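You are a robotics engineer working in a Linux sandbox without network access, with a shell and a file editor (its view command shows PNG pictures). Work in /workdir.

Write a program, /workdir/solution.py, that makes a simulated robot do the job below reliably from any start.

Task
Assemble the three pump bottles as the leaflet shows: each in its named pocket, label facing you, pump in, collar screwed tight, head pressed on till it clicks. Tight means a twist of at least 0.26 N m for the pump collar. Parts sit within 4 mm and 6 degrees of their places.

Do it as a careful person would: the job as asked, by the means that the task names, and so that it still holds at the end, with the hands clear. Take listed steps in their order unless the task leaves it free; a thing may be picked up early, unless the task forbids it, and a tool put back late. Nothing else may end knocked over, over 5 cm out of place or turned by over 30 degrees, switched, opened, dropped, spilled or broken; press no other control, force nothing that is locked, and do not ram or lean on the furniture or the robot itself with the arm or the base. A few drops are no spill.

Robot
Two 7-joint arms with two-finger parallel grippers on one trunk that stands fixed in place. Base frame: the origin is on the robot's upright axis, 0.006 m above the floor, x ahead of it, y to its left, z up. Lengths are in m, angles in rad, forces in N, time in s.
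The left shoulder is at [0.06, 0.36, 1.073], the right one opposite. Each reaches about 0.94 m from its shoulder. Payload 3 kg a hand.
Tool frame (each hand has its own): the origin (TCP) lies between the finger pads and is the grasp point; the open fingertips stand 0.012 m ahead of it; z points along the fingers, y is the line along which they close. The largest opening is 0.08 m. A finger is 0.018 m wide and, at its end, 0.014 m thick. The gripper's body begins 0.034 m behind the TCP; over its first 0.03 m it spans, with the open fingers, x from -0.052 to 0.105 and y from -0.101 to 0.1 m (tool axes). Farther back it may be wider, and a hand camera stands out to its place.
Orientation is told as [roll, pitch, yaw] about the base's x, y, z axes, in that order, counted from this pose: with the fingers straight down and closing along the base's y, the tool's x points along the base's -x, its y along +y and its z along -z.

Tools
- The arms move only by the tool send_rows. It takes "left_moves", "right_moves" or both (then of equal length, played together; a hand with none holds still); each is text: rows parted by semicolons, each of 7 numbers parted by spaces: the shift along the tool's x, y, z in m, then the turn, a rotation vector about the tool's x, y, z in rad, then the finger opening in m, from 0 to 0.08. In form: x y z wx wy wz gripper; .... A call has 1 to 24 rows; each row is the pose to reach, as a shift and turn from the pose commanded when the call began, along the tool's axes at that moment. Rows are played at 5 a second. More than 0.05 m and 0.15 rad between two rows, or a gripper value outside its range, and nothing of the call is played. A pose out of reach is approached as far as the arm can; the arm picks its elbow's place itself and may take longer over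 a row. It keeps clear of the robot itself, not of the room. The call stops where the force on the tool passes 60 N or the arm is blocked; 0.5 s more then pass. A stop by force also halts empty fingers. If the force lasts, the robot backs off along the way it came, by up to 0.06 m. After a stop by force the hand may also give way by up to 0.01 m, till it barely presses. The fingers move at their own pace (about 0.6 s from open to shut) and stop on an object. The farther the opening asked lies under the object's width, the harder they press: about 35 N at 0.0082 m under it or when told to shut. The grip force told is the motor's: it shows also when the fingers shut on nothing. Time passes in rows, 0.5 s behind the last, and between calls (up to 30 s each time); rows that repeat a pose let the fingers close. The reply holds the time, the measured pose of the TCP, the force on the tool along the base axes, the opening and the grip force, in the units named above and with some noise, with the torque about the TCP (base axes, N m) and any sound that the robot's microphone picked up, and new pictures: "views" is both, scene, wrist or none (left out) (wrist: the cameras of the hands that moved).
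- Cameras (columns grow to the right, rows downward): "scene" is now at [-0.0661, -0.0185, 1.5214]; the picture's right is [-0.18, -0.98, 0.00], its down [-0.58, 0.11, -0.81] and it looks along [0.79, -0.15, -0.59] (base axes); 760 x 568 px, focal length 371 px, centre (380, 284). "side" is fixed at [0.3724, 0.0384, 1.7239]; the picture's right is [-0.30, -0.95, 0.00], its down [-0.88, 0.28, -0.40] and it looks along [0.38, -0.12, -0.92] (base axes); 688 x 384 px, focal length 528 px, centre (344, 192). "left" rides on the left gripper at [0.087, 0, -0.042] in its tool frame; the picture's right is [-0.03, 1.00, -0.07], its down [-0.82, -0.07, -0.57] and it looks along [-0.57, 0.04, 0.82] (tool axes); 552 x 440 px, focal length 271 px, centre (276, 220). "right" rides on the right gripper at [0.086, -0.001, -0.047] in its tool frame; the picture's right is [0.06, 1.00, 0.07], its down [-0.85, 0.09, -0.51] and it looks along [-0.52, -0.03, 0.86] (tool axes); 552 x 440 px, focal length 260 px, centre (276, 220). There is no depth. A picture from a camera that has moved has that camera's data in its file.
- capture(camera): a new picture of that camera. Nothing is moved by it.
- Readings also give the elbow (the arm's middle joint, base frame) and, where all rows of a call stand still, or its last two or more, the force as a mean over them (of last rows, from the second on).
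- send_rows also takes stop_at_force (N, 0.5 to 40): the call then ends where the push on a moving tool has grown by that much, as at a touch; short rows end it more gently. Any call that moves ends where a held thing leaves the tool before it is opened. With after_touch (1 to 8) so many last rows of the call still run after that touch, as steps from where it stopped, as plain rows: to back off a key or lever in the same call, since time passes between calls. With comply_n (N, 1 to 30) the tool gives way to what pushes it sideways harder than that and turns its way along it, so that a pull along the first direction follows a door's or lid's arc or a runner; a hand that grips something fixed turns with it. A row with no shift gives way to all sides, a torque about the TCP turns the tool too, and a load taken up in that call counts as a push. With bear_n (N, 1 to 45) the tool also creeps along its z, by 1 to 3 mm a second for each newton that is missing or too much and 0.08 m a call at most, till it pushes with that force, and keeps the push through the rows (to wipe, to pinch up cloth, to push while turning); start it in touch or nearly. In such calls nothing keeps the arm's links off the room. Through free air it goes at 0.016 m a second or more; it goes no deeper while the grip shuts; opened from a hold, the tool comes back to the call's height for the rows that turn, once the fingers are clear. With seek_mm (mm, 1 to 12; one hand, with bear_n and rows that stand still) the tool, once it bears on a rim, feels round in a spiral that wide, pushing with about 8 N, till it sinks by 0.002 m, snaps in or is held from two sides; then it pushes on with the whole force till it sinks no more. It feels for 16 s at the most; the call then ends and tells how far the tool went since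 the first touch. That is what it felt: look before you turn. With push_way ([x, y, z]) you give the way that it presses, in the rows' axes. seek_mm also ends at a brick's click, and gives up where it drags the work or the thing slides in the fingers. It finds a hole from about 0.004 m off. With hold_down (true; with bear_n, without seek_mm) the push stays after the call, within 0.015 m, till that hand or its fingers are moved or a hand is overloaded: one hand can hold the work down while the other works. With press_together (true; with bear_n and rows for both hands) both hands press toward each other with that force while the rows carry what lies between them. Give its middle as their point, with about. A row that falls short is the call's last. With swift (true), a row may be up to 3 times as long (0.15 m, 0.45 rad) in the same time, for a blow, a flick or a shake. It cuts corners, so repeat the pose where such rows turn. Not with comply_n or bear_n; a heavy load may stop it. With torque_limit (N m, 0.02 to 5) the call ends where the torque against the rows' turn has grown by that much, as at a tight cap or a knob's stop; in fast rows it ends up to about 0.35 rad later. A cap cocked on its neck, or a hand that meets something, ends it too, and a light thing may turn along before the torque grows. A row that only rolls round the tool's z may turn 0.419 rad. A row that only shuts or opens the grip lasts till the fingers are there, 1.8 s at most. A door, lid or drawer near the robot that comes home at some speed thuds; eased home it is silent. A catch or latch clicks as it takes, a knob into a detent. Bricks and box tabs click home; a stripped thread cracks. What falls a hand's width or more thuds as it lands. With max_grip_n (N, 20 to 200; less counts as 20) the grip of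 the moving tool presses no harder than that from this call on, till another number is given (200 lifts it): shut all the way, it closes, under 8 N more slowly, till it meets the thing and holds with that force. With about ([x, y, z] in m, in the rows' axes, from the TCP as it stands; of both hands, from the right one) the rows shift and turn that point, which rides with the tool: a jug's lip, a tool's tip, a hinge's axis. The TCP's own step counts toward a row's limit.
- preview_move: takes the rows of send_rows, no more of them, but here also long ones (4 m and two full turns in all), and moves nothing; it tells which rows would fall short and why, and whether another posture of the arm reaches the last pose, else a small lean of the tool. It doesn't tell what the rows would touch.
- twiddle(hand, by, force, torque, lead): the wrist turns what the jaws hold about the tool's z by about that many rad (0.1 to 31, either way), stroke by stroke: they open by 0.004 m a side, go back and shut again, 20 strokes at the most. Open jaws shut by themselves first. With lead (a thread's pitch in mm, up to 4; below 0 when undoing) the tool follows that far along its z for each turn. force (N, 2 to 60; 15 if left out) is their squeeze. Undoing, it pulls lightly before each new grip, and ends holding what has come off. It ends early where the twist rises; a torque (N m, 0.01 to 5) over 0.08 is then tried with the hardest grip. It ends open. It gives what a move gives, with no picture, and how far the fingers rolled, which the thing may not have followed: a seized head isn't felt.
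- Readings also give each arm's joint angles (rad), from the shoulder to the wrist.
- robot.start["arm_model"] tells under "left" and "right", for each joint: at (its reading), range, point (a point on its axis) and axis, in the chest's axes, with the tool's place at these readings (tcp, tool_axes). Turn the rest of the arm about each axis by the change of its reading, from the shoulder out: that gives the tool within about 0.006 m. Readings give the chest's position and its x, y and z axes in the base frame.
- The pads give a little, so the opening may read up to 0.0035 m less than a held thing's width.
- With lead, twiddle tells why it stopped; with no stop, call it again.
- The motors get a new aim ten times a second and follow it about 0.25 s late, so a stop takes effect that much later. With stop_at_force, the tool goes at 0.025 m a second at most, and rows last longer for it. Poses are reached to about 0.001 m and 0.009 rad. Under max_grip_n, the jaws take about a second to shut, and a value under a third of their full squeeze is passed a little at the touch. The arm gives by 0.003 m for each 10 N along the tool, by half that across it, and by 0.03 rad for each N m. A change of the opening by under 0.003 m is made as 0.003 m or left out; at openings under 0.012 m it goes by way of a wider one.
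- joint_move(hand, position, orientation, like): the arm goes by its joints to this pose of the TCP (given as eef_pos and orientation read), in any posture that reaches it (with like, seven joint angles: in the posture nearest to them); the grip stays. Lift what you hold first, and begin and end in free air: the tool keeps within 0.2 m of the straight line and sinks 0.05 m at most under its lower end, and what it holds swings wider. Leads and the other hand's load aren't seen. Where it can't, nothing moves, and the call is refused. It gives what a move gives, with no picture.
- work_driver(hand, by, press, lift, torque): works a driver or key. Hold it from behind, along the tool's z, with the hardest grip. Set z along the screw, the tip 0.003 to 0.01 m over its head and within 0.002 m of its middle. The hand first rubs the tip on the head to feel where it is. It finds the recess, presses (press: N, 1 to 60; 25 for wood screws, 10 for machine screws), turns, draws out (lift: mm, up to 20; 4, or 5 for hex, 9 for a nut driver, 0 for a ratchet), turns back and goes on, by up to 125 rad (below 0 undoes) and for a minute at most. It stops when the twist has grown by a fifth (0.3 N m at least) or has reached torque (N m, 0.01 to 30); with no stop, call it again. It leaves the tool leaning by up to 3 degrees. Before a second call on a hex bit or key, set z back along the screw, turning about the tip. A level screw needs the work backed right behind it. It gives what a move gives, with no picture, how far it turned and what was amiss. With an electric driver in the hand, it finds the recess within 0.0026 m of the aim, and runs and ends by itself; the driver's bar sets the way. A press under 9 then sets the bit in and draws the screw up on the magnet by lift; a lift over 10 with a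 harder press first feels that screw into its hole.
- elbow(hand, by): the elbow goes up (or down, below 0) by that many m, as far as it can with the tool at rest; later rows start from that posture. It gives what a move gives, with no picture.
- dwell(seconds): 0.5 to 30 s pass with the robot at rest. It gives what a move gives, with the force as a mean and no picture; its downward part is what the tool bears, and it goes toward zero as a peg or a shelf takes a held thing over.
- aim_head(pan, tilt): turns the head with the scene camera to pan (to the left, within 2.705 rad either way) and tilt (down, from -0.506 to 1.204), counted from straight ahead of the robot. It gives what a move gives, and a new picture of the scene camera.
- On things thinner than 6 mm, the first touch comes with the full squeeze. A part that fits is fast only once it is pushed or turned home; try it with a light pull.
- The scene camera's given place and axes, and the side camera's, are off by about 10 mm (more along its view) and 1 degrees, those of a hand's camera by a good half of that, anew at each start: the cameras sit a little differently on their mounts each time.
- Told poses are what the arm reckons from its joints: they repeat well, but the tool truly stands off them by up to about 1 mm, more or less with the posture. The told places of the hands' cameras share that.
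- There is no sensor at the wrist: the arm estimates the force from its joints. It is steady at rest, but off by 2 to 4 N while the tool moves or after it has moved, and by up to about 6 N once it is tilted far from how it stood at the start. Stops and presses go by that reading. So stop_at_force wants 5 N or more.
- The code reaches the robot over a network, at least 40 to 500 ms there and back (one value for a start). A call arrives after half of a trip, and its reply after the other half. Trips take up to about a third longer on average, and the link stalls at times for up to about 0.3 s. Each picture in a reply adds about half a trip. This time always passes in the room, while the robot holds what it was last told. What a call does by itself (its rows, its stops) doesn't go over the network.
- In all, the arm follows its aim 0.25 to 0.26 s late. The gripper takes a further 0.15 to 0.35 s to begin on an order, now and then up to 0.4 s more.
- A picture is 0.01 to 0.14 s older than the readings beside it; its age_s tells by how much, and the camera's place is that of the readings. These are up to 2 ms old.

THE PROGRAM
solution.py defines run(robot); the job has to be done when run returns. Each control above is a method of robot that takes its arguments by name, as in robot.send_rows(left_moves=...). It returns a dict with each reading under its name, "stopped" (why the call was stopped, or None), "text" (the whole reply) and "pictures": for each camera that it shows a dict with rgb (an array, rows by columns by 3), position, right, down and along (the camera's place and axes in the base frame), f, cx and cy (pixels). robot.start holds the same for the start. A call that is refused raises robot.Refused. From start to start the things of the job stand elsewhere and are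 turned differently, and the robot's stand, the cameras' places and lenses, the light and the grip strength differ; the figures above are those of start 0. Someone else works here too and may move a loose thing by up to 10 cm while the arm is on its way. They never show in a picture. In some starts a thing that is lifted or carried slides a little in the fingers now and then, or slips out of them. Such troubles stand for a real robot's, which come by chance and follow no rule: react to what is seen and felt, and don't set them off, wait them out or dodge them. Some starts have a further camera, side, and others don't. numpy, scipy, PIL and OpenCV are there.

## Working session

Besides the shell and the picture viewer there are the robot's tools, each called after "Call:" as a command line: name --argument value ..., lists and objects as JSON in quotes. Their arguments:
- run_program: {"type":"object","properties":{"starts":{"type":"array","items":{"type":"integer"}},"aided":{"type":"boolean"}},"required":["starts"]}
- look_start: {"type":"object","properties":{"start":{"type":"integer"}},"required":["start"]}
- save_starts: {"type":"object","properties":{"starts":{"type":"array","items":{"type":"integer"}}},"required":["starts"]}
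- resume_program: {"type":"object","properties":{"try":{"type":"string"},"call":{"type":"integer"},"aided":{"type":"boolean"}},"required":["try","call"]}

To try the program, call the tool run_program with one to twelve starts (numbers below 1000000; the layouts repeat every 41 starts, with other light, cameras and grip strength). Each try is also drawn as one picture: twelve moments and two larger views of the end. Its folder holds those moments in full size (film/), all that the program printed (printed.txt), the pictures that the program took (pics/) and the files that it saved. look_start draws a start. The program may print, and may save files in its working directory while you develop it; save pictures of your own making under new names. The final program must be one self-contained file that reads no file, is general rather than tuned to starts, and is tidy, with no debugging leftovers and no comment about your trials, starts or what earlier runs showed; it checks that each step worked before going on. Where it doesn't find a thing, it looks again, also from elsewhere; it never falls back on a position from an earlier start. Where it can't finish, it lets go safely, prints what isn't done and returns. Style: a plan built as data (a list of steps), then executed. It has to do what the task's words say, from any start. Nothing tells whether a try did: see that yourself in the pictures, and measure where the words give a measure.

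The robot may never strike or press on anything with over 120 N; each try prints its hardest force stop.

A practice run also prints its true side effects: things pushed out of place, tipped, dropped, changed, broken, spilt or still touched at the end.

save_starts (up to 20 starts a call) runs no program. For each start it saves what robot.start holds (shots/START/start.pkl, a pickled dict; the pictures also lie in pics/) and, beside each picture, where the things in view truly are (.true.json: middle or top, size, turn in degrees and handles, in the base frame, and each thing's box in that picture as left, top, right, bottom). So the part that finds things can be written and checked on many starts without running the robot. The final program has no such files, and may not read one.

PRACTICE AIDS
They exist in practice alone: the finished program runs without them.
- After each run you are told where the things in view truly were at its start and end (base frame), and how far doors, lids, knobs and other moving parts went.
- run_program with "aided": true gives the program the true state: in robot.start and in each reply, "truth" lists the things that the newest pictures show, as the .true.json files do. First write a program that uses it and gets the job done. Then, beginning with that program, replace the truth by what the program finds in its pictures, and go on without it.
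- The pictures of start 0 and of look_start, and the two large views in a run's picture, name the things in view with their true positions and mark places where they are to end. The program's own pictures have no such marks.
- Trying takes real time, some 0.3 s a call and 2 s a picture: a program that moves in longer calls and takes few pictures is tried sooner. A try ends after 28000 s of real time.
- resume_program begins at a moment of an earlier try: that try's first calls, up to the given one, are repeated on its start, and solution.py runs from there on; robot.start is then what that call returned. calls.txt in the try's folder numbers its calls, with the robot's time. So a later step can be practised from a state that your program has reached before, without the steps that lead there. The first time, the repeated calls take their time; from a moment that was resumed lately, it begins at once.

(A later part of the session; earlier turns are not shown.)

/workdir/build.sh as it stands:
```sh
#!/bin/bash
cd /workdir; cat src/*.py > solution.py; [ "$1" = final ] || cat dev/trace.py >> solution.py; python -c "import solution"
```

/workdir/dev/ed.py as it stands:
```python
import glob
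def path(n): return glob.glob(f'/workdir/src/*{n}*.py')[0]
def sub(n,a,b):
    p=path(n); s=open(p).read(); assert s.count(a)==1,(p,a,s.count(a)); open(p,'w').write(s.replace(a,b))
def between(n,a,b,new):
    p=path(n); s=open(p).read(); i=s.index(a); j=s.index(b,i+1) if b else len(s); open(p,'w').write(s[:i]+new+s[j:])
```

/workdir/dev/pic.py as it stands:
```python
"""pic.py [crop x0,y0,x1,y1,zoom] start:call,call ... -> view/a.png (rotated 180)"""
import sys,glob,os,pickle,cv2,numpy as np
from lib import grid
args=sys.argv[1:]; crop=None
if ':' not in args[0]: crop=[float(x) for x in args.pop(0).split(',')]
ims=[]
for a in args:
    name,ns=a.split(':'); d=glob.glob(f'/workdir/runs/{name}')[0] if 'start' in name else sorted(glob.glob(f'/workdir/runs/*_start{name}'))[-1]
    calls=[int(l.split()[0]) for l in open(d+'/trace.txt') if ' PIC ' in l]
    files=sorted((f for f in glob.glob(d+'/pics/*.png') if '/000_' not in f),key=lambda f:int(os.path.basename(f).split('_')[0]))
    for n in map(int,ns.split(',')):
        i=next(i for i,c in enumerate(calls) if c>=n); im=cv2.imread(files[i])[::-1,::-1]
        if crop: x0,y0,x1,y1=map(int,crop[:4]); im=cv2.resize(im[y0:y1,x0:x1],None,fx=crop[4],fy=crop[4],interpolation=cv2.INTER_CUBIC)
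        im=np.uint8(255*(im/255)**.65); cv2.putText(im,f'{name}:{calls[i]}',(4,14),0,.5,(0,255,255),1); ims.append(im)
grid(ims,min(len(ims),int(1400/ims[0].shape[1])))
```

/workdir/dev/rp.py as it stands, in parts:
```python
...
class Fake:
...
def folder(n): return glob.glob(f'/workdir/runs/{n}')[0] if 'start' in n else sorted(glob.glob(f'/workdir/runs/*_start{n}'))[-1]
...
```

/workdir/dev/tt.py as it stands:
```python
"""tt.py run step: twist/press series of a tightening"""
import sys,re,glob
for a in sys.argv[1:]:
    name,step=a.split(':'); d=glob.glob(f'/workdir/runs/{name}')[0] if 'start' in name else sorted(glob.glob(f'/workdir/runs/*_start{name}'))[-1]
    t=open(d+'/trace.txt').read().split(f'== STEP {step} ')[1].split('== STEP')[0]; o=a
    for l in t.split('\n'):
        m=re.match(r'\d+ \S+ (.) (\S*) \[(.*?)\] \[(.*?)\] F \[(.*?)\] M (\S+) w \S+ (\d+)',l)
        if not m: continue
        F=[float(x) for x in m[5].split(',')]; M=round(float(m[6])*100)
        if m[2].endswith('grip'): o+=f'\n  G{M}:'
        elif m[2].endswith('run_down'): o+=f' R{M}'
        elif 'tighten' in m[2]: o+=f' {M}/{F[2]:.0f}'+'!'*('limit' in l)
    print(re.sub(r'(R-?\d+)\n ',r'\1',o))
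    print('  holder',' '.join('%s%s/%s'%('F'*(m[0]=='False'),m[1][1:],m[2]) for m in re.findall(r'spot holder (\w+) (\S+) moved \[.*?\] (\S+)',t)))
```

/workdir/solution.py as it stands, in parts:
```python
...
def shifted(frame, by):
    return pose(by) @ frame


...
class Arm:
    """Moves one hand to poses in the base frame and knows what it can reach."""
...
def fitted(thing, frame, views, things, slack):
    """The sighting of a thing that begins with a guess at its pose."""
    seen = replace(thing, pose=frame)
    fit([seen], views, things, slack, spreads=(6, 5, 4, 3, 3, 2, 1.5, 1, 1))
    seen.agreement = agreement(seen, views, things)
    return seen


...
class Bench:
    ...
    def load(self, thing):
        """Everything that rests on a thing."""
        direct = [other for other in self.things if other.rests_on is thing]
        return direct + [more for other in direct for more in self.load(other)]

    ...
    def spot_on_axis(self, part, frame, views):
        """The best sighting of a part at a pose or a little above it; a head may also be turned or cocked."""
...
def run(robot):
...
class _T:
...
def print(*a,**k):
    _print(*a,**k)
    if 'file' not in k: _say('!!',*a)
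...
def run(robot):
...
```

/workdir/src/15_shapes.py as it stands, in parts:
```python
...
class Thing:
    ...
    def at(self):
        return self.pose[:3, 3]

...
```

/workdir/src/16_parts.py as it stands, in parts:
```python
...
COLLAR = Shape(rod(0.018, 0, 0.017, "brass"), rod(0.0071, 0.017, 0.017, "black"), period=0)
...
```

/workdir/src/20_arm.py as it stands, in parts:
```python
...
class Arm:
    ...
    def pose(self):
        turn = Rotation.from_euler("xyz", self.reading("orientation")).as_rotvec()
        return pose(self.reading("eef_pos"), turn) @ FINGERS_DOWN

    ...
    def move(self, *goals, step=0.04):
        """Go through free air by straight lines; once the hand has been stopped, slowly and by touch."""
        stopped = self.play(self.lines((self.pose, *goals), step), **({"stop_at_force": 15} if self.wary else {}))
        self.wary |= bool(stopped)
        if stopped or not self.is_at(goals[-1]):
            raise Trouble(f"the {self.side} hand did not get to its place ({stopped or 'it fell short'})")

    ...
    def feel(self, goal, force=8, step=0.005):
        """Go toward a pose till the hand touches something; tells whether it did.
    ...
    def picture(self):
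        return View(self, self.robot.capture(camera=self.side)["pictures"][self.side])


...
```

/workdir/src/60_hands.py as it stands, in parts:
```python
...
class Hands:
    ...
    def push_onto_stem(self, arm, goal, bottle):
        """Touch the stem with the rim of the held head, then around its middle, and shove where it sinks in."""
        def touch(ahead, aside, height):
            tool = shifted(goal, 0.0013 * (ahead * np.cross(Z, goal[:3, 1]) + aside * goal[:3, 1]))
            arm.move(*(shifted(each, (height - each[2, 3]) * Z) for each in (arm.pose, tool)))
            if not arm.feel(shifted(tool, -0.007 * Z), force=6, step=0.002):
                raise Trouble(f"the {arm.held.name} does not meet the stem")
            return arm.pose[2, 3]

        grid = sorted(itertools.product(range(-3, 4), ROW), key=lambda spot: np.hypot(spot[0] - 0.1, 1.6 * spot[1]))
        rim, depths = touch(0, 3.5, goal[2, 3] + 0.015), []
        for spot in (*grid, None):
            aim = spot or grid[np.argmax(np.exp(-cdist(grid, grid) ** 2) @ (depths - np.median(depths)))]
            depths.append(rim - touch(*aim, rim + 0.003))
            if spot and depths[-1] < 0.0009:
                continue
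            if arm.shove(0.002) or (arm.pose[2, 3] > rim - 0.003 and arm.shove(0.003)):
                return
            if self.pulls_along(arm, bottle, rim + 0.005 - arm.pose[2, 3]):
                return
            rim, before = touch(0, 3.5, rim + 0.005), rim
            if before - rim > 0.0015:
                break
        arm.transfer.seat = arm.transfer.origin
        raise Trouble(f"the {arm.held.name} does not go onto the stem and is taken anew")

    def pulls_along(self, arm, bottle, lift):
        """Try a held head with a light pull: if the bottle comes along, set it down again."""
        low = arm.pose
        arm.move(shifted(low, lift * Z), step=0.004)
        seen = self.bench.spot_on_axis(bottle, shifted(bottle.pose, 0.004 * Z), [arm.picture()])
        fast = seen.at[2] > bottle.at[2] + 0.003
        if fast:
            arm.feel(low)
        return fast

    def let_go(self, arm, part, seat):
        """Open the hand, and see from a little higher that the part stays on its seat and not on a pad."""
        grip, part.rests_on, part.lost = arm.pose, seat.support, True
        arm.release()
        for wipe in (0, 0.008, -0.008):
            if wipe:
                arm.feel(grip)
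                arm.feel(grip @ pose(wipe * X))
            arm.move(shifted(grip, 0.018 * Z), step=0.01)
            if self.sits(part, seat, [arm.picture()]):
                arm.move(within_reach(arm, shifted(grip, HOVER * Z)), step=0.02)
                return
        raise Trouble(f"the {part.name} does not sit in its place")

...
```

View /workdir/view/a.png

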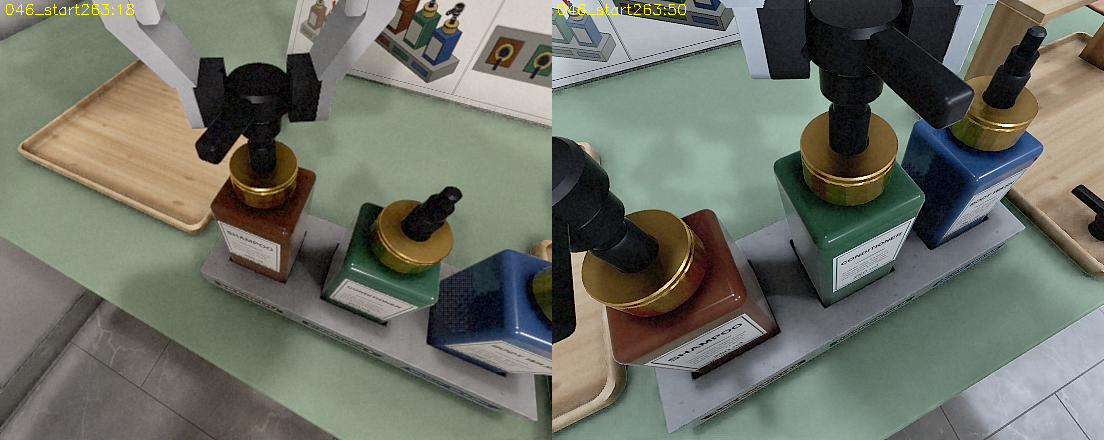

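```bash
cd /workdir/dev && cat rp.py | head -30; cat > q7.py <<'E'
import sys,types,io
from rp import Fake,End,folder
d=folder('046_start263'); S=types.ModuleType('R'); sys.modules['R']=S; S._REPLAY=1
exec(compile(open(d+'/solution.py').read(),d+'/solution.py','exec'),S.__dict__); S._T.f=io.StringIO(); S._print=lambda *a,**k:0
p0=S.Arm.picture
def pic(a):
    v=p0(a); w=sys._getframe(1).f_code.co_name; B=S._T.job.bench
    if w in('present','pulls_along'):
        c=[t for t in B.load(a.transfer.seat.support) if t.kind=='collar'][0]
        r=[S.fitted(c,S.shifted(c.pose,h*S.Z),[v],B.things,S.np.diag((.002,.002,.005,0,0,0))) for h in (0,.004,.008,.012)]
        x=B.spot_on_axis(c,S.shifted(c.pose,.004*S.Z),[v])
        print(w,['%.2f %.1f'%(s.agreement,(s.at-c.at)[2]*1e3) for s in r],'axis %.2f %.1f'%(x.agreement,(x.at-c.at)[2]*1e3))
    return v
S.Arm.picture=pic
R=Fake(d,100); R.hook=None
try: S.run(R)
except End: pass
E
python q7.py
```

```text
"""replay a run offline with the run's own solution.py; snapshots at each picture"""
import sys,pickle,glob,types,copy,os,io,numpy as np,cv2
from lib import overlay,grid,load
class End(BaseException): pass
class Fake:
    class Refused(Exception): pass
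    def __init__(s,d,upto): 
        s.d=d; s.start,s.log=pickle.load(open(d+'/log.pkl','rb')); s.i=0; s.n=0; s.upto=upto; s.files=iter(sorted((f for f in glob.glob(d+'/pics/*.png') if '/000_' not in f),key=lambda f:int(os.path.basename(f).split('_')[0])))
    def __getattr__(s,name):
        if name.startswith('__'): raise AttributeError(name)
        def call(**k):
            if s.hook: s.hook(s.n)
            if s.n>=s.upto or s.i>=len(s.log): raise End()
            nm,r=s.log[s.i]; s.i+=1
            assert nm==name,(s.n,nm,name)
            if isinstance(r,str): raise s.Refused(r)
            s.n+=1
            for c,p in r['pictures'].items(): p['file']=next(s.files); p['rgb']=cv2.imread(p['file'])[...,::-1].copy()
            return r
        return call
def folder(n): return glob.glob(f'/workdir/runs/{n}')[0] if 'start' in n else sorted(glob.glob(f'/workdir/runs/*_start{n}'))[-1]
def snaps(name):
    """{call number: (things, view data)} as the program believed just after using that picture"""
    d=folder(name); fn=d+'/snaps.pkl'
    if os.path.exists(fn): return d,pickle.load(open(fn,'rb'))
    S=types.ModuleType('R'); sys.modules['R']=S; S._REPLAY=1
    exec(compile(open(d+'/solution.py').read(),d+'/solution.py','exec'),S.__dict__); S._T.f=io.StringIO(); S._print=lambda *a,**k:0
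    R=Fake(d,1e9); out={}; last={}
    init=S.View.__init__
    def vi(v,arm,p): init(v,arm,p); last[R.n]=(arm,p,arm.width)
present ['0.73 -2.4', '0.73 -2.2', '0.38 3.9', '0.21 12.9'] axis 0.70 0.3
pulls_along ['0.55 5.8', '0.67 10.1', '0.67 10.0', '0.67 10.1'] axis 0.65 9.6
present ['0.74 0.8', '0.74 0.8', '0.35 8.6', '0.29 12.9'] axis 0.74 0.7
pulls_along ['0.32 -2.6', '0.53 7.2', '0.70 14.0', '0.70 14.0'] axis 0.72 12.3
present ['0.73 -0.8', '0.73 -0.8', '0.33 8.5', '0.29 14.6'] axis 0.74 -1.2
pulls_along ['0.37 -2.4', '0.72 12.8', '0.74 11.6', '0.74 11.6'] axis 0.72 10.4
```

```bash
cd /workdir/dev && python - <<'E'
from ed import *
between('60','    def pulls_along','    def let_go','''    def pulls_along(self, arm, bottle, lift):
        """Try a held head with a light pull: if the bottle's collar comes along, set it down again."""
        low, collar = arm.pose, next(part for part in self.bench.load(bottle) if part.shape is COLLAR)
        arm.move(shifted(low, lift * Z), step=0.004)
        seen = self.bench.spot_on_axis(collar, shifted(collar.pose, 0.004 * Z), [arm.picture()])
        fast = seen.at[2] > collar.at[2] + 0.0035
        if fast:
            arm.feel(low)
        return fast

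''')
sub('60','self.pulls_along(arm, bottle, rim + 0.005 - arm.pose[2, 3])','self.pulls_along(arm, bottle, rim + 0.006 - arm.pose[2, 3])')
E
cd ..; ./build.sh
```

```text
(no output)
```

Call:
run_program --starts '[255,258,264,265,266,267,268,269]'

```text
start 255: the program ran to its end; ended at 1068 s after 626 calls; force stops 0; side effects: none; picture: runs/047_start255/film.png
truly, at the start (base frame, m): stone bottle holder middle [0.792, -0.038, 0.765], turned 174.0 degrees; brown shampoo bottle middle [0.651, 0.277, 0.808], turned -156.0 degrees; pump with dip tube middle [0.789, -0.192, 0.827], turned 111.0 degrees; green conditioner bottle middle [0.718, 0.352, 0.808], turned -116.0 degrees; pump with dip tube middle [0.804, -0.26, 0.827], turned -158.0 degrees; blue body wash bottle middle [0.633, 0.438, 0.808], turned 62.0 degrees; pump with dip tube middle [0.82, -0.329, 0.827], turned 166.0 degrees; pump collar middle [0.723, -0.223, 0.761], turned -166.0 degrees; pump head middle [0.654, -0.217, 0.763], turned -100.0 degrees; pump collar middle [0.744, -0.284, 0.761], turned 44.0 degrees; pump head middle [0.664, -0.295, 0.763], turned 12.0 degrees; pump collar middle [0.747, -0.347, 0.761], turned -69.0 degrees; pump head middle [0.677, -0.361, 0.763], turned -29.0 degrees; pump tray middle [0.745, -0.274, 0.805], turned -77.0 degrees; bottle tray middle [0.686, 0.367, 0.757], turned -88.0 degrees
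truly, at the end (base frame, m): stone bottle holder middle [0.652, 0.027, 0.765], turned -90.0 degrees; brown shampoo bottle middle [0.652, 0.106, 0.812], turned -90.0 degrees; pump with dip tube middle [0.652, 0.027, 0.833], turned 123.0 degrees; green conditioner bottle middle [0.652, 0.027, 0.812], turned -91.0 degrees; pump with dip tube middle [0.652, 0.106, 0.833], turned -128.0 degrees; blue body wash bottle middle [0.653, -0.052, 0.812], turned -89.0 degrees; pump with dip tube middle [0.653, -0.053, 0.833], turned -153.0 degrees; pump collar middle [0.652, 0.106, 0.863], turned -159.0 degrees; pump head middle [0.64, 0.106, 0.902], turned -91.0 degrees; pump collar middle [0.653, -0.052, 0.863], turned 66.0 degrees; pump head middle [0.641, -0.052, 0.902], turned -93.0 degrees; pump collar middle [0.652, 0.027, 0.863], turned -59.0 degrees; pump head middle [0.64, 0.027, 0.902], turned -92.0 degrees; bottle tray middle [0.686, 0.367, 0.757], turned -88.0 degrees
The three bottles are assembled.
clock 1067.9 calls 626 cpu 80

start 258: the program ran to its end; ended at 1076 s after 779 calls; force stops 0; side effects: none; picture: runs/047_start258/film.png
truly, at the start (base frame, m): stone bottle holder middle [0.727, 0.028, 0.767], turned 158.0 degrees; brown shampoo bottle middle [0.751, 0.363, 0.813], turned -38.0 degrees; pump with dip tube middle [0.771, -0.159, 0.834], turned 161.0 degrees; green conditioner bottle middle [0.657, 0.418, 0.813], turned 140.0 degrees; pump with dip tube middle [0.762, -0.235, 0.834], turned -33.0 degrees; blue body wash bottle middle [0.662, 0.303, 0.813], turned 41.0 degrees; pump with dip tube middle [0.752, -0.312, 0.834], turned -47.0 degrees; pump collar middle [0.705, -0.139, 0.762], turned -70.0 degrees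; pump head middle [0.607, -0.149, 0.765], turned -44.0 degrees; pump collar middle [0.704, -0.225, 0.762], turned 139.0 degrees; pump head middle [0.607, -0.227, 0.765], turned 144.0 degrees; pump collar middle [0.678, -0.287, 0.762], turned 27.0 degrees; pump head middle [0.596, -0.309, 0.765], turned 64.0 degrees; pump tray middle [0.696, -0.227, 0.81], turned -97.0 degrees; bottle tray middle [0.711, 0.347, 0.756], turned -93.0 degrees
truly, at the end (base frame, m): stone bottle holder middle [0.585, 0.048, 0.767], turned -135.0 degrees; brown shampoo bottle middle [0.647, 0.109, 0.818], turned -136.0 degrees; pump with dip tube middle [0.585, 0.048, 0.84], turned 149.0 degrees; green conditioner bottle middle [0.585, 0.048, 0.818], turned -136.0 degrees; pump with dip tube middle [0.646, 0.109, 0.84], turned -20.0 degrees; blue body wash bottle middle [0.524, -0.012, 0.818], turned -136.0 degrees; pump with dip tube middle [0.524, -0.012, 0.84], turned -67.0 degrees; pump collar middle [0.585, 0.048, 0.874], turned -170.0 degrees; pump head middle [0.637, 0.118, 0.916], turned -134.0 degrees; pump collar middle [0.524, -0.012, 0.874], turned 0.0 degrees; pump head middle [0.514, -0.003, 0.916], turned -134.0 degrees; pump collar middle [0.647, 0.109, 0.874], turned -117.0 degrees; pump head middle [0.576, 0.058, 0.916], turned -136.0 degrees
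Trying to screw the right collar tight: the second collar does not sit in its place.
The three bottles are assembled.
clock 1076.3 calls 779 cpu 129

start 264: the program ran to its end; ended at 1012 s after 610 calls; force stops 0; side effects: none; picture: runs/047_start264/film.png
truly, at the start (base frame, m): stone bottle holder middle [0.731, 0.157, 0.755], turned -3.0 degrees; brown shampoo bottle middle [0.669, 0.452, 0.797], turned 12.0 degrees; pump with dip tube middle [0.779, -0.047, 0.816], turned 1.0 degrees; green conditioner bottle middle [0.752, 0.373, 0.797], turned -18.0 degrees; pump with dip tube middle [0.79, -0.116, 0.816], turned 18.0 degrees; blue body wash bottle middle [0.653, 0.323, 0.797], turned -66.0 degrees; pump with dip tube middle [0.802, -0.184, 0.816], turned -77.0 degrees; pump collar middle [0.706, -0.034, 0.751], turned 81.0 degrees; pump head middle [0.631, -0.063, 0.753], turned -33.0 degrees; pump collar middle [0.728, -0.142, 0.751], turned 131.0 degrees; pump head middle [0.66, -0.14, 0.753], turned 7.0 degrees; pump collar middle [0.737, -0.218, 0.751], turned 55.0 degrees; pump head middle [0.661, -0.22, 0.753], turned 36.0 degrees; bottle tray middle [0.725, 0.379, 0.746], turned -96.0 degrees; pump tray middle [0.731, -0.126, 0.794], turned -80.0 degrees
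truly, at the end (base frame, m): stone bottle holder middle [0.574, 0.115, 0.755], turned -87.0 degrees; brown shampoo bottle middle [0.57, 0.193, 0.801], turned -87.0 degrees; pump with dip tube middle [0.578, 0.038, 0.822], turned 23.0 degrees; green conditioner bottle middle [0.574, 0.115, 0.801], turned -87.0 degrees; pump with dip tube middle [0.57, 0.193, 0.822], turned 53.0 degrees; blue body wash bottle middle [0.578, 0.038, 0.801], turned -87.0 degrees; pump with dip tube middle [0.573, 0.115, 0.822], turned -51.0 degrees; pump collar middle [0.578, 0.038, 0.852], turned 60.0 degrees; pump head middle [0.566, 0.037, 0.89], turned -85.0 degrees; pump collar middle [0.57, 0.193, 0.852], turned 128.0 degrees; pump head middle [0.558, 0.192, 0.89], turned -87.0 degrees; pump collar middle [0.574, 0.115, 0.852], turned -8.0 degrees; pump head middle [0.561, 0.114, 0.89], turned -87.0 degrees
The three bottles are assembled.
clock 1011.4 calls 610 cpu 91

start 265: the program ran to its end; ended at 908 s after 598 calls; force stops 0; side effects: none; picture: runs/047_start265/film.png
truly, at the start (base frame, m): stone bottle holder middle [0.751, 0.19, 0.762], turned -1.0 degrees; brown shampoo bottle middle [0.609, 0.552, 0.806], turned -5.0 degrees; pump with dip tube middle [0.725, -0.033, 0.825], turned 85.0 degrees; green conditioner bottle middle [0.732, 0.458, 0.806], turned 15.0 degrees; pump with dip tube middle [0.746, -0.101, 0.825], turned -1.0 degrees; blue body wash bottle middle [0.685, 0.366, 0.806], turned 126.0 degrees; pump with dip tube middle [0.768, -0.169, 0.825], turned 63.0 degrees; pump collar middle [0.677, -0.044, 0.758], turned 10.0 degrees; pump head middle [0.611, -0.059, 0.761], turned 92.0 degrees; pump collar middle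 [0.7, -0.12, 0.758], turned 161.0 degrees; pump head middle [0.618, -0.12, 0.761], turned -121.0 degrees; pump collar middle [0.702, -0.201, 0.758], turned -38.0 degrees; pump head middle [0.627, -0.203, 0.761], turned 64.0 degrees; pump tray middle [0.687, -0.12, 0.803], turned -72.0 degrees; bottle tray middle [0.688, 0.466, 0.753], turned -77.0 degrees
truly, at the end (base frame, m): stone bottle holder middle [0.577, 0.156, 0.762], turned -93.0 degrees; brown shampoo bottle middle [0.581, 0.236, 0.81], turned -93.0 degrees; pump with dip tube middle [0.581, 0.236, 0.831], turned 100.0 degrees; green conditioner bottle middle [0.577, 0.156, 0.81], turned -93.0 degrees; pump with dip tube middle [0.577, 0.155, 0.831], turned 24.0 degrees; blue body wash bottle middle [0.573, 0.076, 0.81], turned -93.0 degrees; pump with dip tube middle [0.573, 0.076, 0.831], turned 78.0 degrees; pump collar middle [0.573, 0.076, 0.862], turned -115.0 degrees; pump head middle [0.565, 0.156, 0.902], turned -91.0 degrees; pump collar middle [0.577, 0.156, 0.862], turned 23.0 degrees; pump head middle [0.568, 0.236, 0.902], turned -92.0 degrees; pump collar middle [0.581, 0.236, 0.862], turned -97.0 degrees; pump head middle [0.561, 0.077, 0.902], turned -93.0 degrees; bottle tray middle [0.688, 0.466, 0.753], turned -77.0 degrees
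The three bottles are assembled.
clock 907.6 calls 598 cpu 99

start 266: the program ran to its end; ended at 855 s after 553 calls; force stops 0; side effects: none; picture: runs/047_start266/film.png
truly, at the start (base frame, m): stone bottle holder middle [0.759, 0.101, 0.754], turned 2.0 degrees; brown shampoo bottle middle [0.825, 0.486, 0.801], turned 104.0 degrees; pump with dip tube middle [0.753, -0.138, 0.824], turned -31.0 degrees; green conditioner bottle middle [0.797, 0.383, 0.801], turned -126.0 degrees; pump with dip tube middle [0.743, -0.217, 0.824], turned 18.0 degrees; blue body wash bottle middle [0.726, 0.531, 0.801], turned -120.0 degrees; pump with dip tube middle [0.732, -0.296, 0.824], turned 14.0 degrees; pump collar middle [0.695, -0.141, 0.749], turned -86.0 degrees; pump head middle [0.599, -0.113, 0.752], turned 4.0 degrees; pump collar middle [0.663, -0.203, 0.749], turned 149.0 degrees; pump head middle [0.615, -0.172, 0.752], turned -77.0 degrees; pump collar middle [0.654, -0.285, 0.749], turned 94.0 degrees; pump head middle [0.597, -0.254, 0.752], turned 73.0 degrees; pump tray middle [0.674, -0.208, 0.798], turned -98.0 degrees
truly, at the end (base frame, m): stone bottle holder middle [0.611, 0.11, 0.754], turned -90.0 degrees; brown shampoo bottle middle [0.612, 0.2, 0.807], turned -91.0 degrees; pump with dip tube middle [0.612, 0.11, 0.83], turned -1.0 degrees; green conditioner bottle middle [0.611, 0.11, 0.807], turned -91.0 degrees; pump with dip tube middle [0.611, 0.199, 0.83], turned 65.0 degrees; blue body wash bottle middle [0.611, 0.022, 0.807], turned -90.0 degrees; pump with dip tube middle [0.61, 0.022, 0.83], turned 59.0 degrees; pump collar middle [0.611, 0.022, 0.865], turned -51.0 degrees; pump head middle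 [0.597, 0.021, 0.908], turned -89.0 degrees; pump collar middle [0.611, 0.11, 0.865], turned -154.0 degrees; pump head middle [0.598, 0.199, 0.909], turned -90.0 degrees; pump collar middle [0.612, 0.2, 0.865], turned 148.0 degrees; pump head middle [0.598, 0.11, 0.909], turned -90.0 degrees
Trying to stand the left bottle in its pocket: the label does not face the front.
The three bottles are assembled.
clock 855.2 calls 553 cpu 83

start 267: the program ran to its end; ended at 939 s after 563 calls; force stops 0; side effects: none; picture: runs/047_start267/film.png
truly, at the start (base frame, m): stone bottle holder middle [0.802, 0.031, 0.758], turned 172.0 degrees; brown shampoo bottle middle [0.712, 0.442, 0.801], turned 97.0 degrees; pump with dip tube middle [0.829, -0.237, 0.822], turned -117.0 degrees; green conditioner bottle middle [0.793, 0.344, 0.801], turned -12.0 degrees; pump with dip tube middle [0.81, -0.308, 0.822], turned -173.0 degrees; blue body wash bottle middle [0.746, 0.248, 0.801], turned 106.0 degrees; pump with dip tube middle [0.791, -0.378, 0.822], turned -169.0 degrees; pump collar middle [0.784, -0.206, 0.753], turned -11.0 degrees; pump head middle [0.689, -0.182, 0.756], turned -24.0 degrees; pump collar middle [0.751, -0.272, 0.753], turned 119.0 degrees; pump head middle [0.697, -0.289, 0.756], turned -154.0 degrees; pump collar middle [0.74, -0.358, 0.753], turned 113.0 degrees; pump head middle [0.647, -0.341, 0.756], turned -49.0 degrees; pump tray middle [0.749, -0.291, 0.799], turned -105.0 degrees
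truly, at the end (base frame, m): stone bottle holder middle [0.66, 0.022, 0.758], turned -92.0 degrees; brown shampoo bottle middle [0.663, 0.104, 0.806], turned -93.0 degrees; pump with dip tube middle [0.658, -0.06, 0.828], turned -94.0 degrees; green conditioner bottle middle [0.661, 0.022, 0.806], turned -92.0 degrees; pump with dip tube middle [0.66, 0.022, 0.828], turned -138.0 degrees; blue body wash bottle middle [0.658, -0.059, 0.806], turned -92.0 degrees; pump with dip tube middle [0.663, 0.103, 0.828], turned -125.0 degrees; pump collar middle [0.658, -0.059, 0.859], turned 27.0 degrees; pump head middle [0.646, -0.06, 0.899], turned -90.0 degrees; pump collar middle [0.663, 0.104, 0.859], turned 154.0 degrees; pump head middle [0.65, 0.103, 0.9], turned -91.0 degrees; pump collar middle [0.661, 0.022, 0.859], turned 152.0 degrees; pump head middle [0.648, 0.022, 0.9], turned -90.0 degrees
Trying to put the middle head on: the fingers did not close on the second head.
The three bottles are assembled.
clock 939.2 calls 563 cpu 86

start 268: the program ran to its end; ended at 848 s after 565 calls; force stops 0; side effects: none; picture: runs/047_start268/film.png
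truly, at the start (base frame, m): stone bottle holder middle [0.77, 0.094, 0.763], turned 156.0 degrees; brown shampoo bottle middle [0.672, 0.365, 0.806], turned 147.0 degrees; pump with dip tube middle [0.718, -0.161, 0.825], turned 152.0 degrees; green conditioner bottle middle [0.779, 0.393, 0.806], turned 129.0 degrees; pump with dip tube middle [0.734, -0.23, 0.825], turned 109.0 degrees; blue body wash bottle middle [0.729, 0.499, 0.806], turned -130.0 degrees; pump with dip tube middle [0.749, -0.298, 0.825], turned 133.0 degrees; pump collar middle [0.644, -0.162, 0.759], turned 18.0 degrees; pump head middle [0.582, -0.171, 0.761], turned 177.0 degrees; pump collar middle [0.682, -0.257, 0.759], turned -130.0 degrees; pump head middle [0.604, -0.27, 0.761], turned 108.0 degrees; pump collar middle [0.663, -0.321, 0.759], turned -16.0 degrees; pump head middle [0.626, -0.348, 0.761], turned 19.0 degrees; bottle tray middle [0.741, 0.397, 0.754], turned -110.0 degrees; pump tray middle [0.674, -0.243, 0.802], turned -78.0 degrees
truly, at the end (base frame, m): stone bottle holder middle [0.633, 0.061, 0.763], turned -91.0 degrees; brown shampoo bottle middle [0.635, 0.14, 0.81], turned -91.0 degrees; pump with dip tube middle [0.634, 0.062, 0.831], turned 159.0 degrees; green conditioner bottle middle [0.634, 0.061, 0.81], turned -91.0 degrees; pump with dip tube middle [0.634, 0.14, 0.831], turned 145.0 degrees; blue body wash bottle middle [0.633, -0.018, 0.81], turned -91.0 degrees; pump with dip tube middle [0.633, -0.018, 0.831], turned 147.0 degrees; pump collar middle [0.634, 0.061, 0.861], turned -30.0 degrees; pump head middle [0.621, -0.018, 0.9], turned -91.0 degrees; pump collar middle [0.633, -0.018, 0.861], turned -155.0 degrees; pump head middle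 [0.622, 0.139, 0.9], turned -87.0 degrees; pump collar middle [0.635, 0.14, 0.861], turned -20.0 degrees; pump head middle [0.622, 0.063, 0.9], turned -93.0 degrees
The three bottles are assembled.
clock 847.8 calls 565 cpu 91

start 269: the program ran to its end; ended at 1178 s after 619 calls; force stops 1, the hardest at 104 N; side effects: none; picture: runs/047_start269/film.png
truly, at the start (base frame, m): stone bottle holder middle [0.838, 0.099, 0.763], turned -149.0 degrees; brown shampoo bottle middle [0.793, 0.481, 0.808], turned -153.0 degrees; pump with dip tube middle [0.787, -0.152, 0.829], turned -71.0 degrees; green conditioner bottle middle [0.792, 0.322, 0.808], turned -55.0 degrees; pump with dip tube middle [0.779, -0.227, 0.829], turned 178.0 degrees; blue body wash bottle middle [0.846, 0.408, 0.808], turned -172.0 degrees; pump with dip tube middle [0.771, -0.302, 0.829], turned 108.0 degrees; pump collar middle [0.734, -0.137, 0.758], turned -21.0 degrees; pump head middle [0.672, -0.159, 0.761], turned 149.0 degrees; pump collar middle [0.714, -0.246, 0.758], turned 180.0 degrees; pump head middle [0.628, -0.224, 0.761], turned -105.0 degrees; pump collar middle [0.684, -0.29, 0.758], turned -148.0 degrees; pump head middle [0.622, -0.299, 0.761], turned -36.0 degrees; pump tray middle [0.714, -0.22, 0.805], turned -96.0 degrees; bottle tray middle [0.814, 0.406, 0.752], turned -92.0 degrees
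truly, at the end (base frame, m): stone bottle holder middle [0.654, 0.091, 0.763], turned -90.0 degrees; brown shampoo bottle middle [0.654, 0.175, 0.813], turned -90.0 degrees; pump with dip tube middle [0.655, 0.092, 0.835], turned -44.0 degrees; green conditioner bottle middle [0.655, 0.092, 0.813], turned -90.0 degrees; pump with dip tube middle [0.654, 0.176, 0.835], turned -136.0 degrees; blue body wash bottle middle [0.654, 0.007, 0.813], turned -90.0 degrees; pump with dip tube middle [0.655, 0.006, 0.835], turned 147.0 degrees; pump collar middle [0.654, 0.007, 0.868], turned -1.0 degrees; pump head middle [0.642, 0.006, 0.909], turned -90.0 degrees; pump collar middle [0.655, 0.092, 0.868], turned -169.0 degrees; pump head middle [0.641, 0.176, 0.91], turned -90.0 degrees; pump collar middle [0.654, 0.175, 0.868], turned -154.0 degrees; pump head middle [0.642, 0.092, 0.91], turned -88.0 degrees
Trying to look over the table: the right hand did not get to its place (stopped in row 10 (right hand): the force on the tool passed its limit at 104 N (the readings are from after the stop); the commanded pose is now the measured one).
Trying to stand the right bottle in its pocket: the label does not face the front.
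The three bottles are assembled.
clock 1177.6 calls 619 cpu 101
```

```bash
cd /workdir; python dev/tt.py 258:9 258:11 258:13 | awk '{print substr($0, length($0)>250?length($0)-250:1)}'; sed -n 1,40p runs/047_start269/trace.txt | grep -B6 -A3 "^!!" | cut -c1-150; python dev/pic.py 269:$(sed -n 1,40p runs/047_start269/trace.txt | grep -B40 "^!!" | grep "PIC right" | cut -d' ' -f1 | tail -n +2 | paste -sd,)
```

```text
258:9
  G19: R12 G14: R7 G12: R15 G6: R1 G21: 15/16 10/22 15/24 21/25 14/27 29/26 22/25 13/26 16/28 26/25 21/28 8/28 4/25 -2/28 -7/25 9/27 21/26 9/28 17/27 16/27 20/27 24/26 5/26 11/29 19/26 23/1
  G-1: 3/16 17/20 21/25 14/24 13/25 19/28 14/26 -4/28 13/25 18/27 21/27 31/27 19/26 27/26 26/25 12/25 12/28 20/28 10/26 14/26 22/28 9/26 19/28 20/26 28/25 23/3
  G34: 22/17 10/20 24/22 6/25 9/25 15/28 19/26 23/26 18/26 27/26 26/25 29/29 37/34 47/34 41/37 42/38 42/44 56/46 50/49 48/48 55/50 50/48 56/47 18/2
  holder .75/0.3 .51/-0.6 .48/0.6 .53/-0.8 .42/-0.0 .51/-0.0 .53/0.0 .48/0.3 .52/-0.2 .44/-0.5 .52/1.0 .49/-0.5 .53/0.1 .40/-0.0 .57/0.0 .54/0.1 .47/-0.0 .50/-0.2 .43/-0.6 .50/0.5 .47/0.4 .51/0.2 .54/-0.3 .39/-2.6 F.34/0.0 F.34/0.0 F.32/0.0 .55/-13.6
258:11
  G20: R13 G15: R17 G15: R15 G0: R31 G5: 9/19 24/22 18/25 28/27 32/26 29/34 36/36 21/38 12/31 12/30 11/27 19/29 23/28 32/26 23/25 24/27 11/27 11/26 25/27 9/26 21/27 18/26 16/26 25/25 29/28 16/28 18/26 10/2
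  G4: 7/19 13/24 24/24 23/23 23/25 32/27 17/26 20/26 16/26 13/28 22/26 18/26 26/29 18/27 9/26 15/26 19/25 15/28 40/26 39/32 41/36 34/40 18/40 18/39 12/31 29/30 23/28 20/27 21/26 28/2
  G30: 31/19 22/23 31/25 28/24 26/26 23/26 14/26 12/25 19/26 14/27 16/28 25/27 66/28 63/32 75/36 34/1
  holder .74/0.3 .52/-1.3 .51/-0.4 .56/0.1 .58/-0.0 .40/0.0 .57/-1.0 .54/0.3 .50/0.5 .47/-0.2 .53/0.1 .56/0.4 .54/-0.1 .46/-0.2 .58/-0.7 .54/0.1 .56/-0.1 .50/0.5 .51/0.3 .51/0.3 .54/0.1 .57/0.2 .56/-0.1 .48/0.1 .50/-1.1 .68/-0.2
258:13
  G25: R1 G15: R39 G16: R30 G5: R18 G33: 34/17 40/23 32/32 25/36 25/32 16/27 19/28 37/29 16/25 13/28 23/28 21/24 17/27 11/26 16/26 17/27 21/28 19/25 13/26 0/29 11/28 5/27 11/27 27/26 25/26 20/26 21/27 11/1
  G5: 8/19 3/24 16/27 17/26 26/26 25/26 38/28 10/28 6/26 20/28 27/24 21/27 36/26 32/28 27/34 34/28 33/34 24/38 23/33 21/28 15/28 29/27 23/26 18/28 26/27 22/28 25/26 13/0
  G18: 15/19 11/24 18/26 30/26 15/26 20/26 33/26 29/29 5/26 9/25 19/25 51/26 41/34 49/37 64/39 50/39 62/39 58/37 51/39 50/45 40/47 47/49 23/4 18/4
  G-9: -18/19 -17/22 -10/25 -5/25 9/34 4/42 -3/46 1/47 1/50 -2/50 -23/3 -29/4
  G-26: -30/20 -12/22 -5/25 -3/26 -9/26 -3/27 -2/28 -7/36 -2/43 -6/41 -9/3 -33/5
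  G-29: -23/18 -3/22 11/30 7/36 23/36 15/37 11/40 19/46 -26/4
4/0.1 .57/-0.4 .53/0.4 .45/1.2 .59/-1.2 .59/-0.1 .55/0.3 .54/-0.4 .53/-2.4 .53/-4.9 .54/-3.9 .40/-0.8 F.39/0.0 F.40/0.0 F.39/0.0 .72/12.7 .70/0.0 .56/-14.7 .56/-1.0 .57/-5.2 .38/1.5 .42/0.4 .36/-15.6 .41/-3.0 .54/2.8 .64/11.6 .64/-4.8 .43/1.8 .66/-2.7
22 PIC right survey.look.picture
23 49.6 r look.travel.move [0.6791, -0.2453, 0.9717] [0.002, -0.091, 0.721] F [-1.0, -0.3, 0.4] M 0.14 w 0.0801 0
24 PIC right survey.look.picture
25 53.1 r look.travel.move [0.6722, -0.2067, 0.973] [0.002, -0.091, -0.181] F [-1.1, -0.6, 0.2] M 0.1 w 0.0801 0
26 PIC right survey.look.picture
27 59.3 r touch_table.travel.move [0.6863, -0.0036, 0.7927] [0.0, -0.001, 0.0] F [-0.8, 1.3, 1.7] M -0.18 w 0.009 2 stopped in row 10 (right hand): th
!! Trying to look over the table: the right hand did not get to its place (stopped in row 10 (right hand): the force on the tool passed its limit at 1
28 61.1 r back_off.release [0.6861, -0.004, 0.7926] [-0.002, 0.0, 0.0] F [-1.8, 0.2, 1.1] M -0.22 w 0.035 0
29 65.0 r back_off.feel [0.6858, -0.0039, 0.8619] [0.0, -0.001, 0.0] F [-1.3, 0.6, -1.1] M -0.24 w 0.035 0
30 73.8 r survey.travel.move [0.6595, -0.0008, 1.06] [0.005, 0.142, 0.0] F [-1.2, -0.7, -1.9] M -0.03 w 0.0801 0
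```

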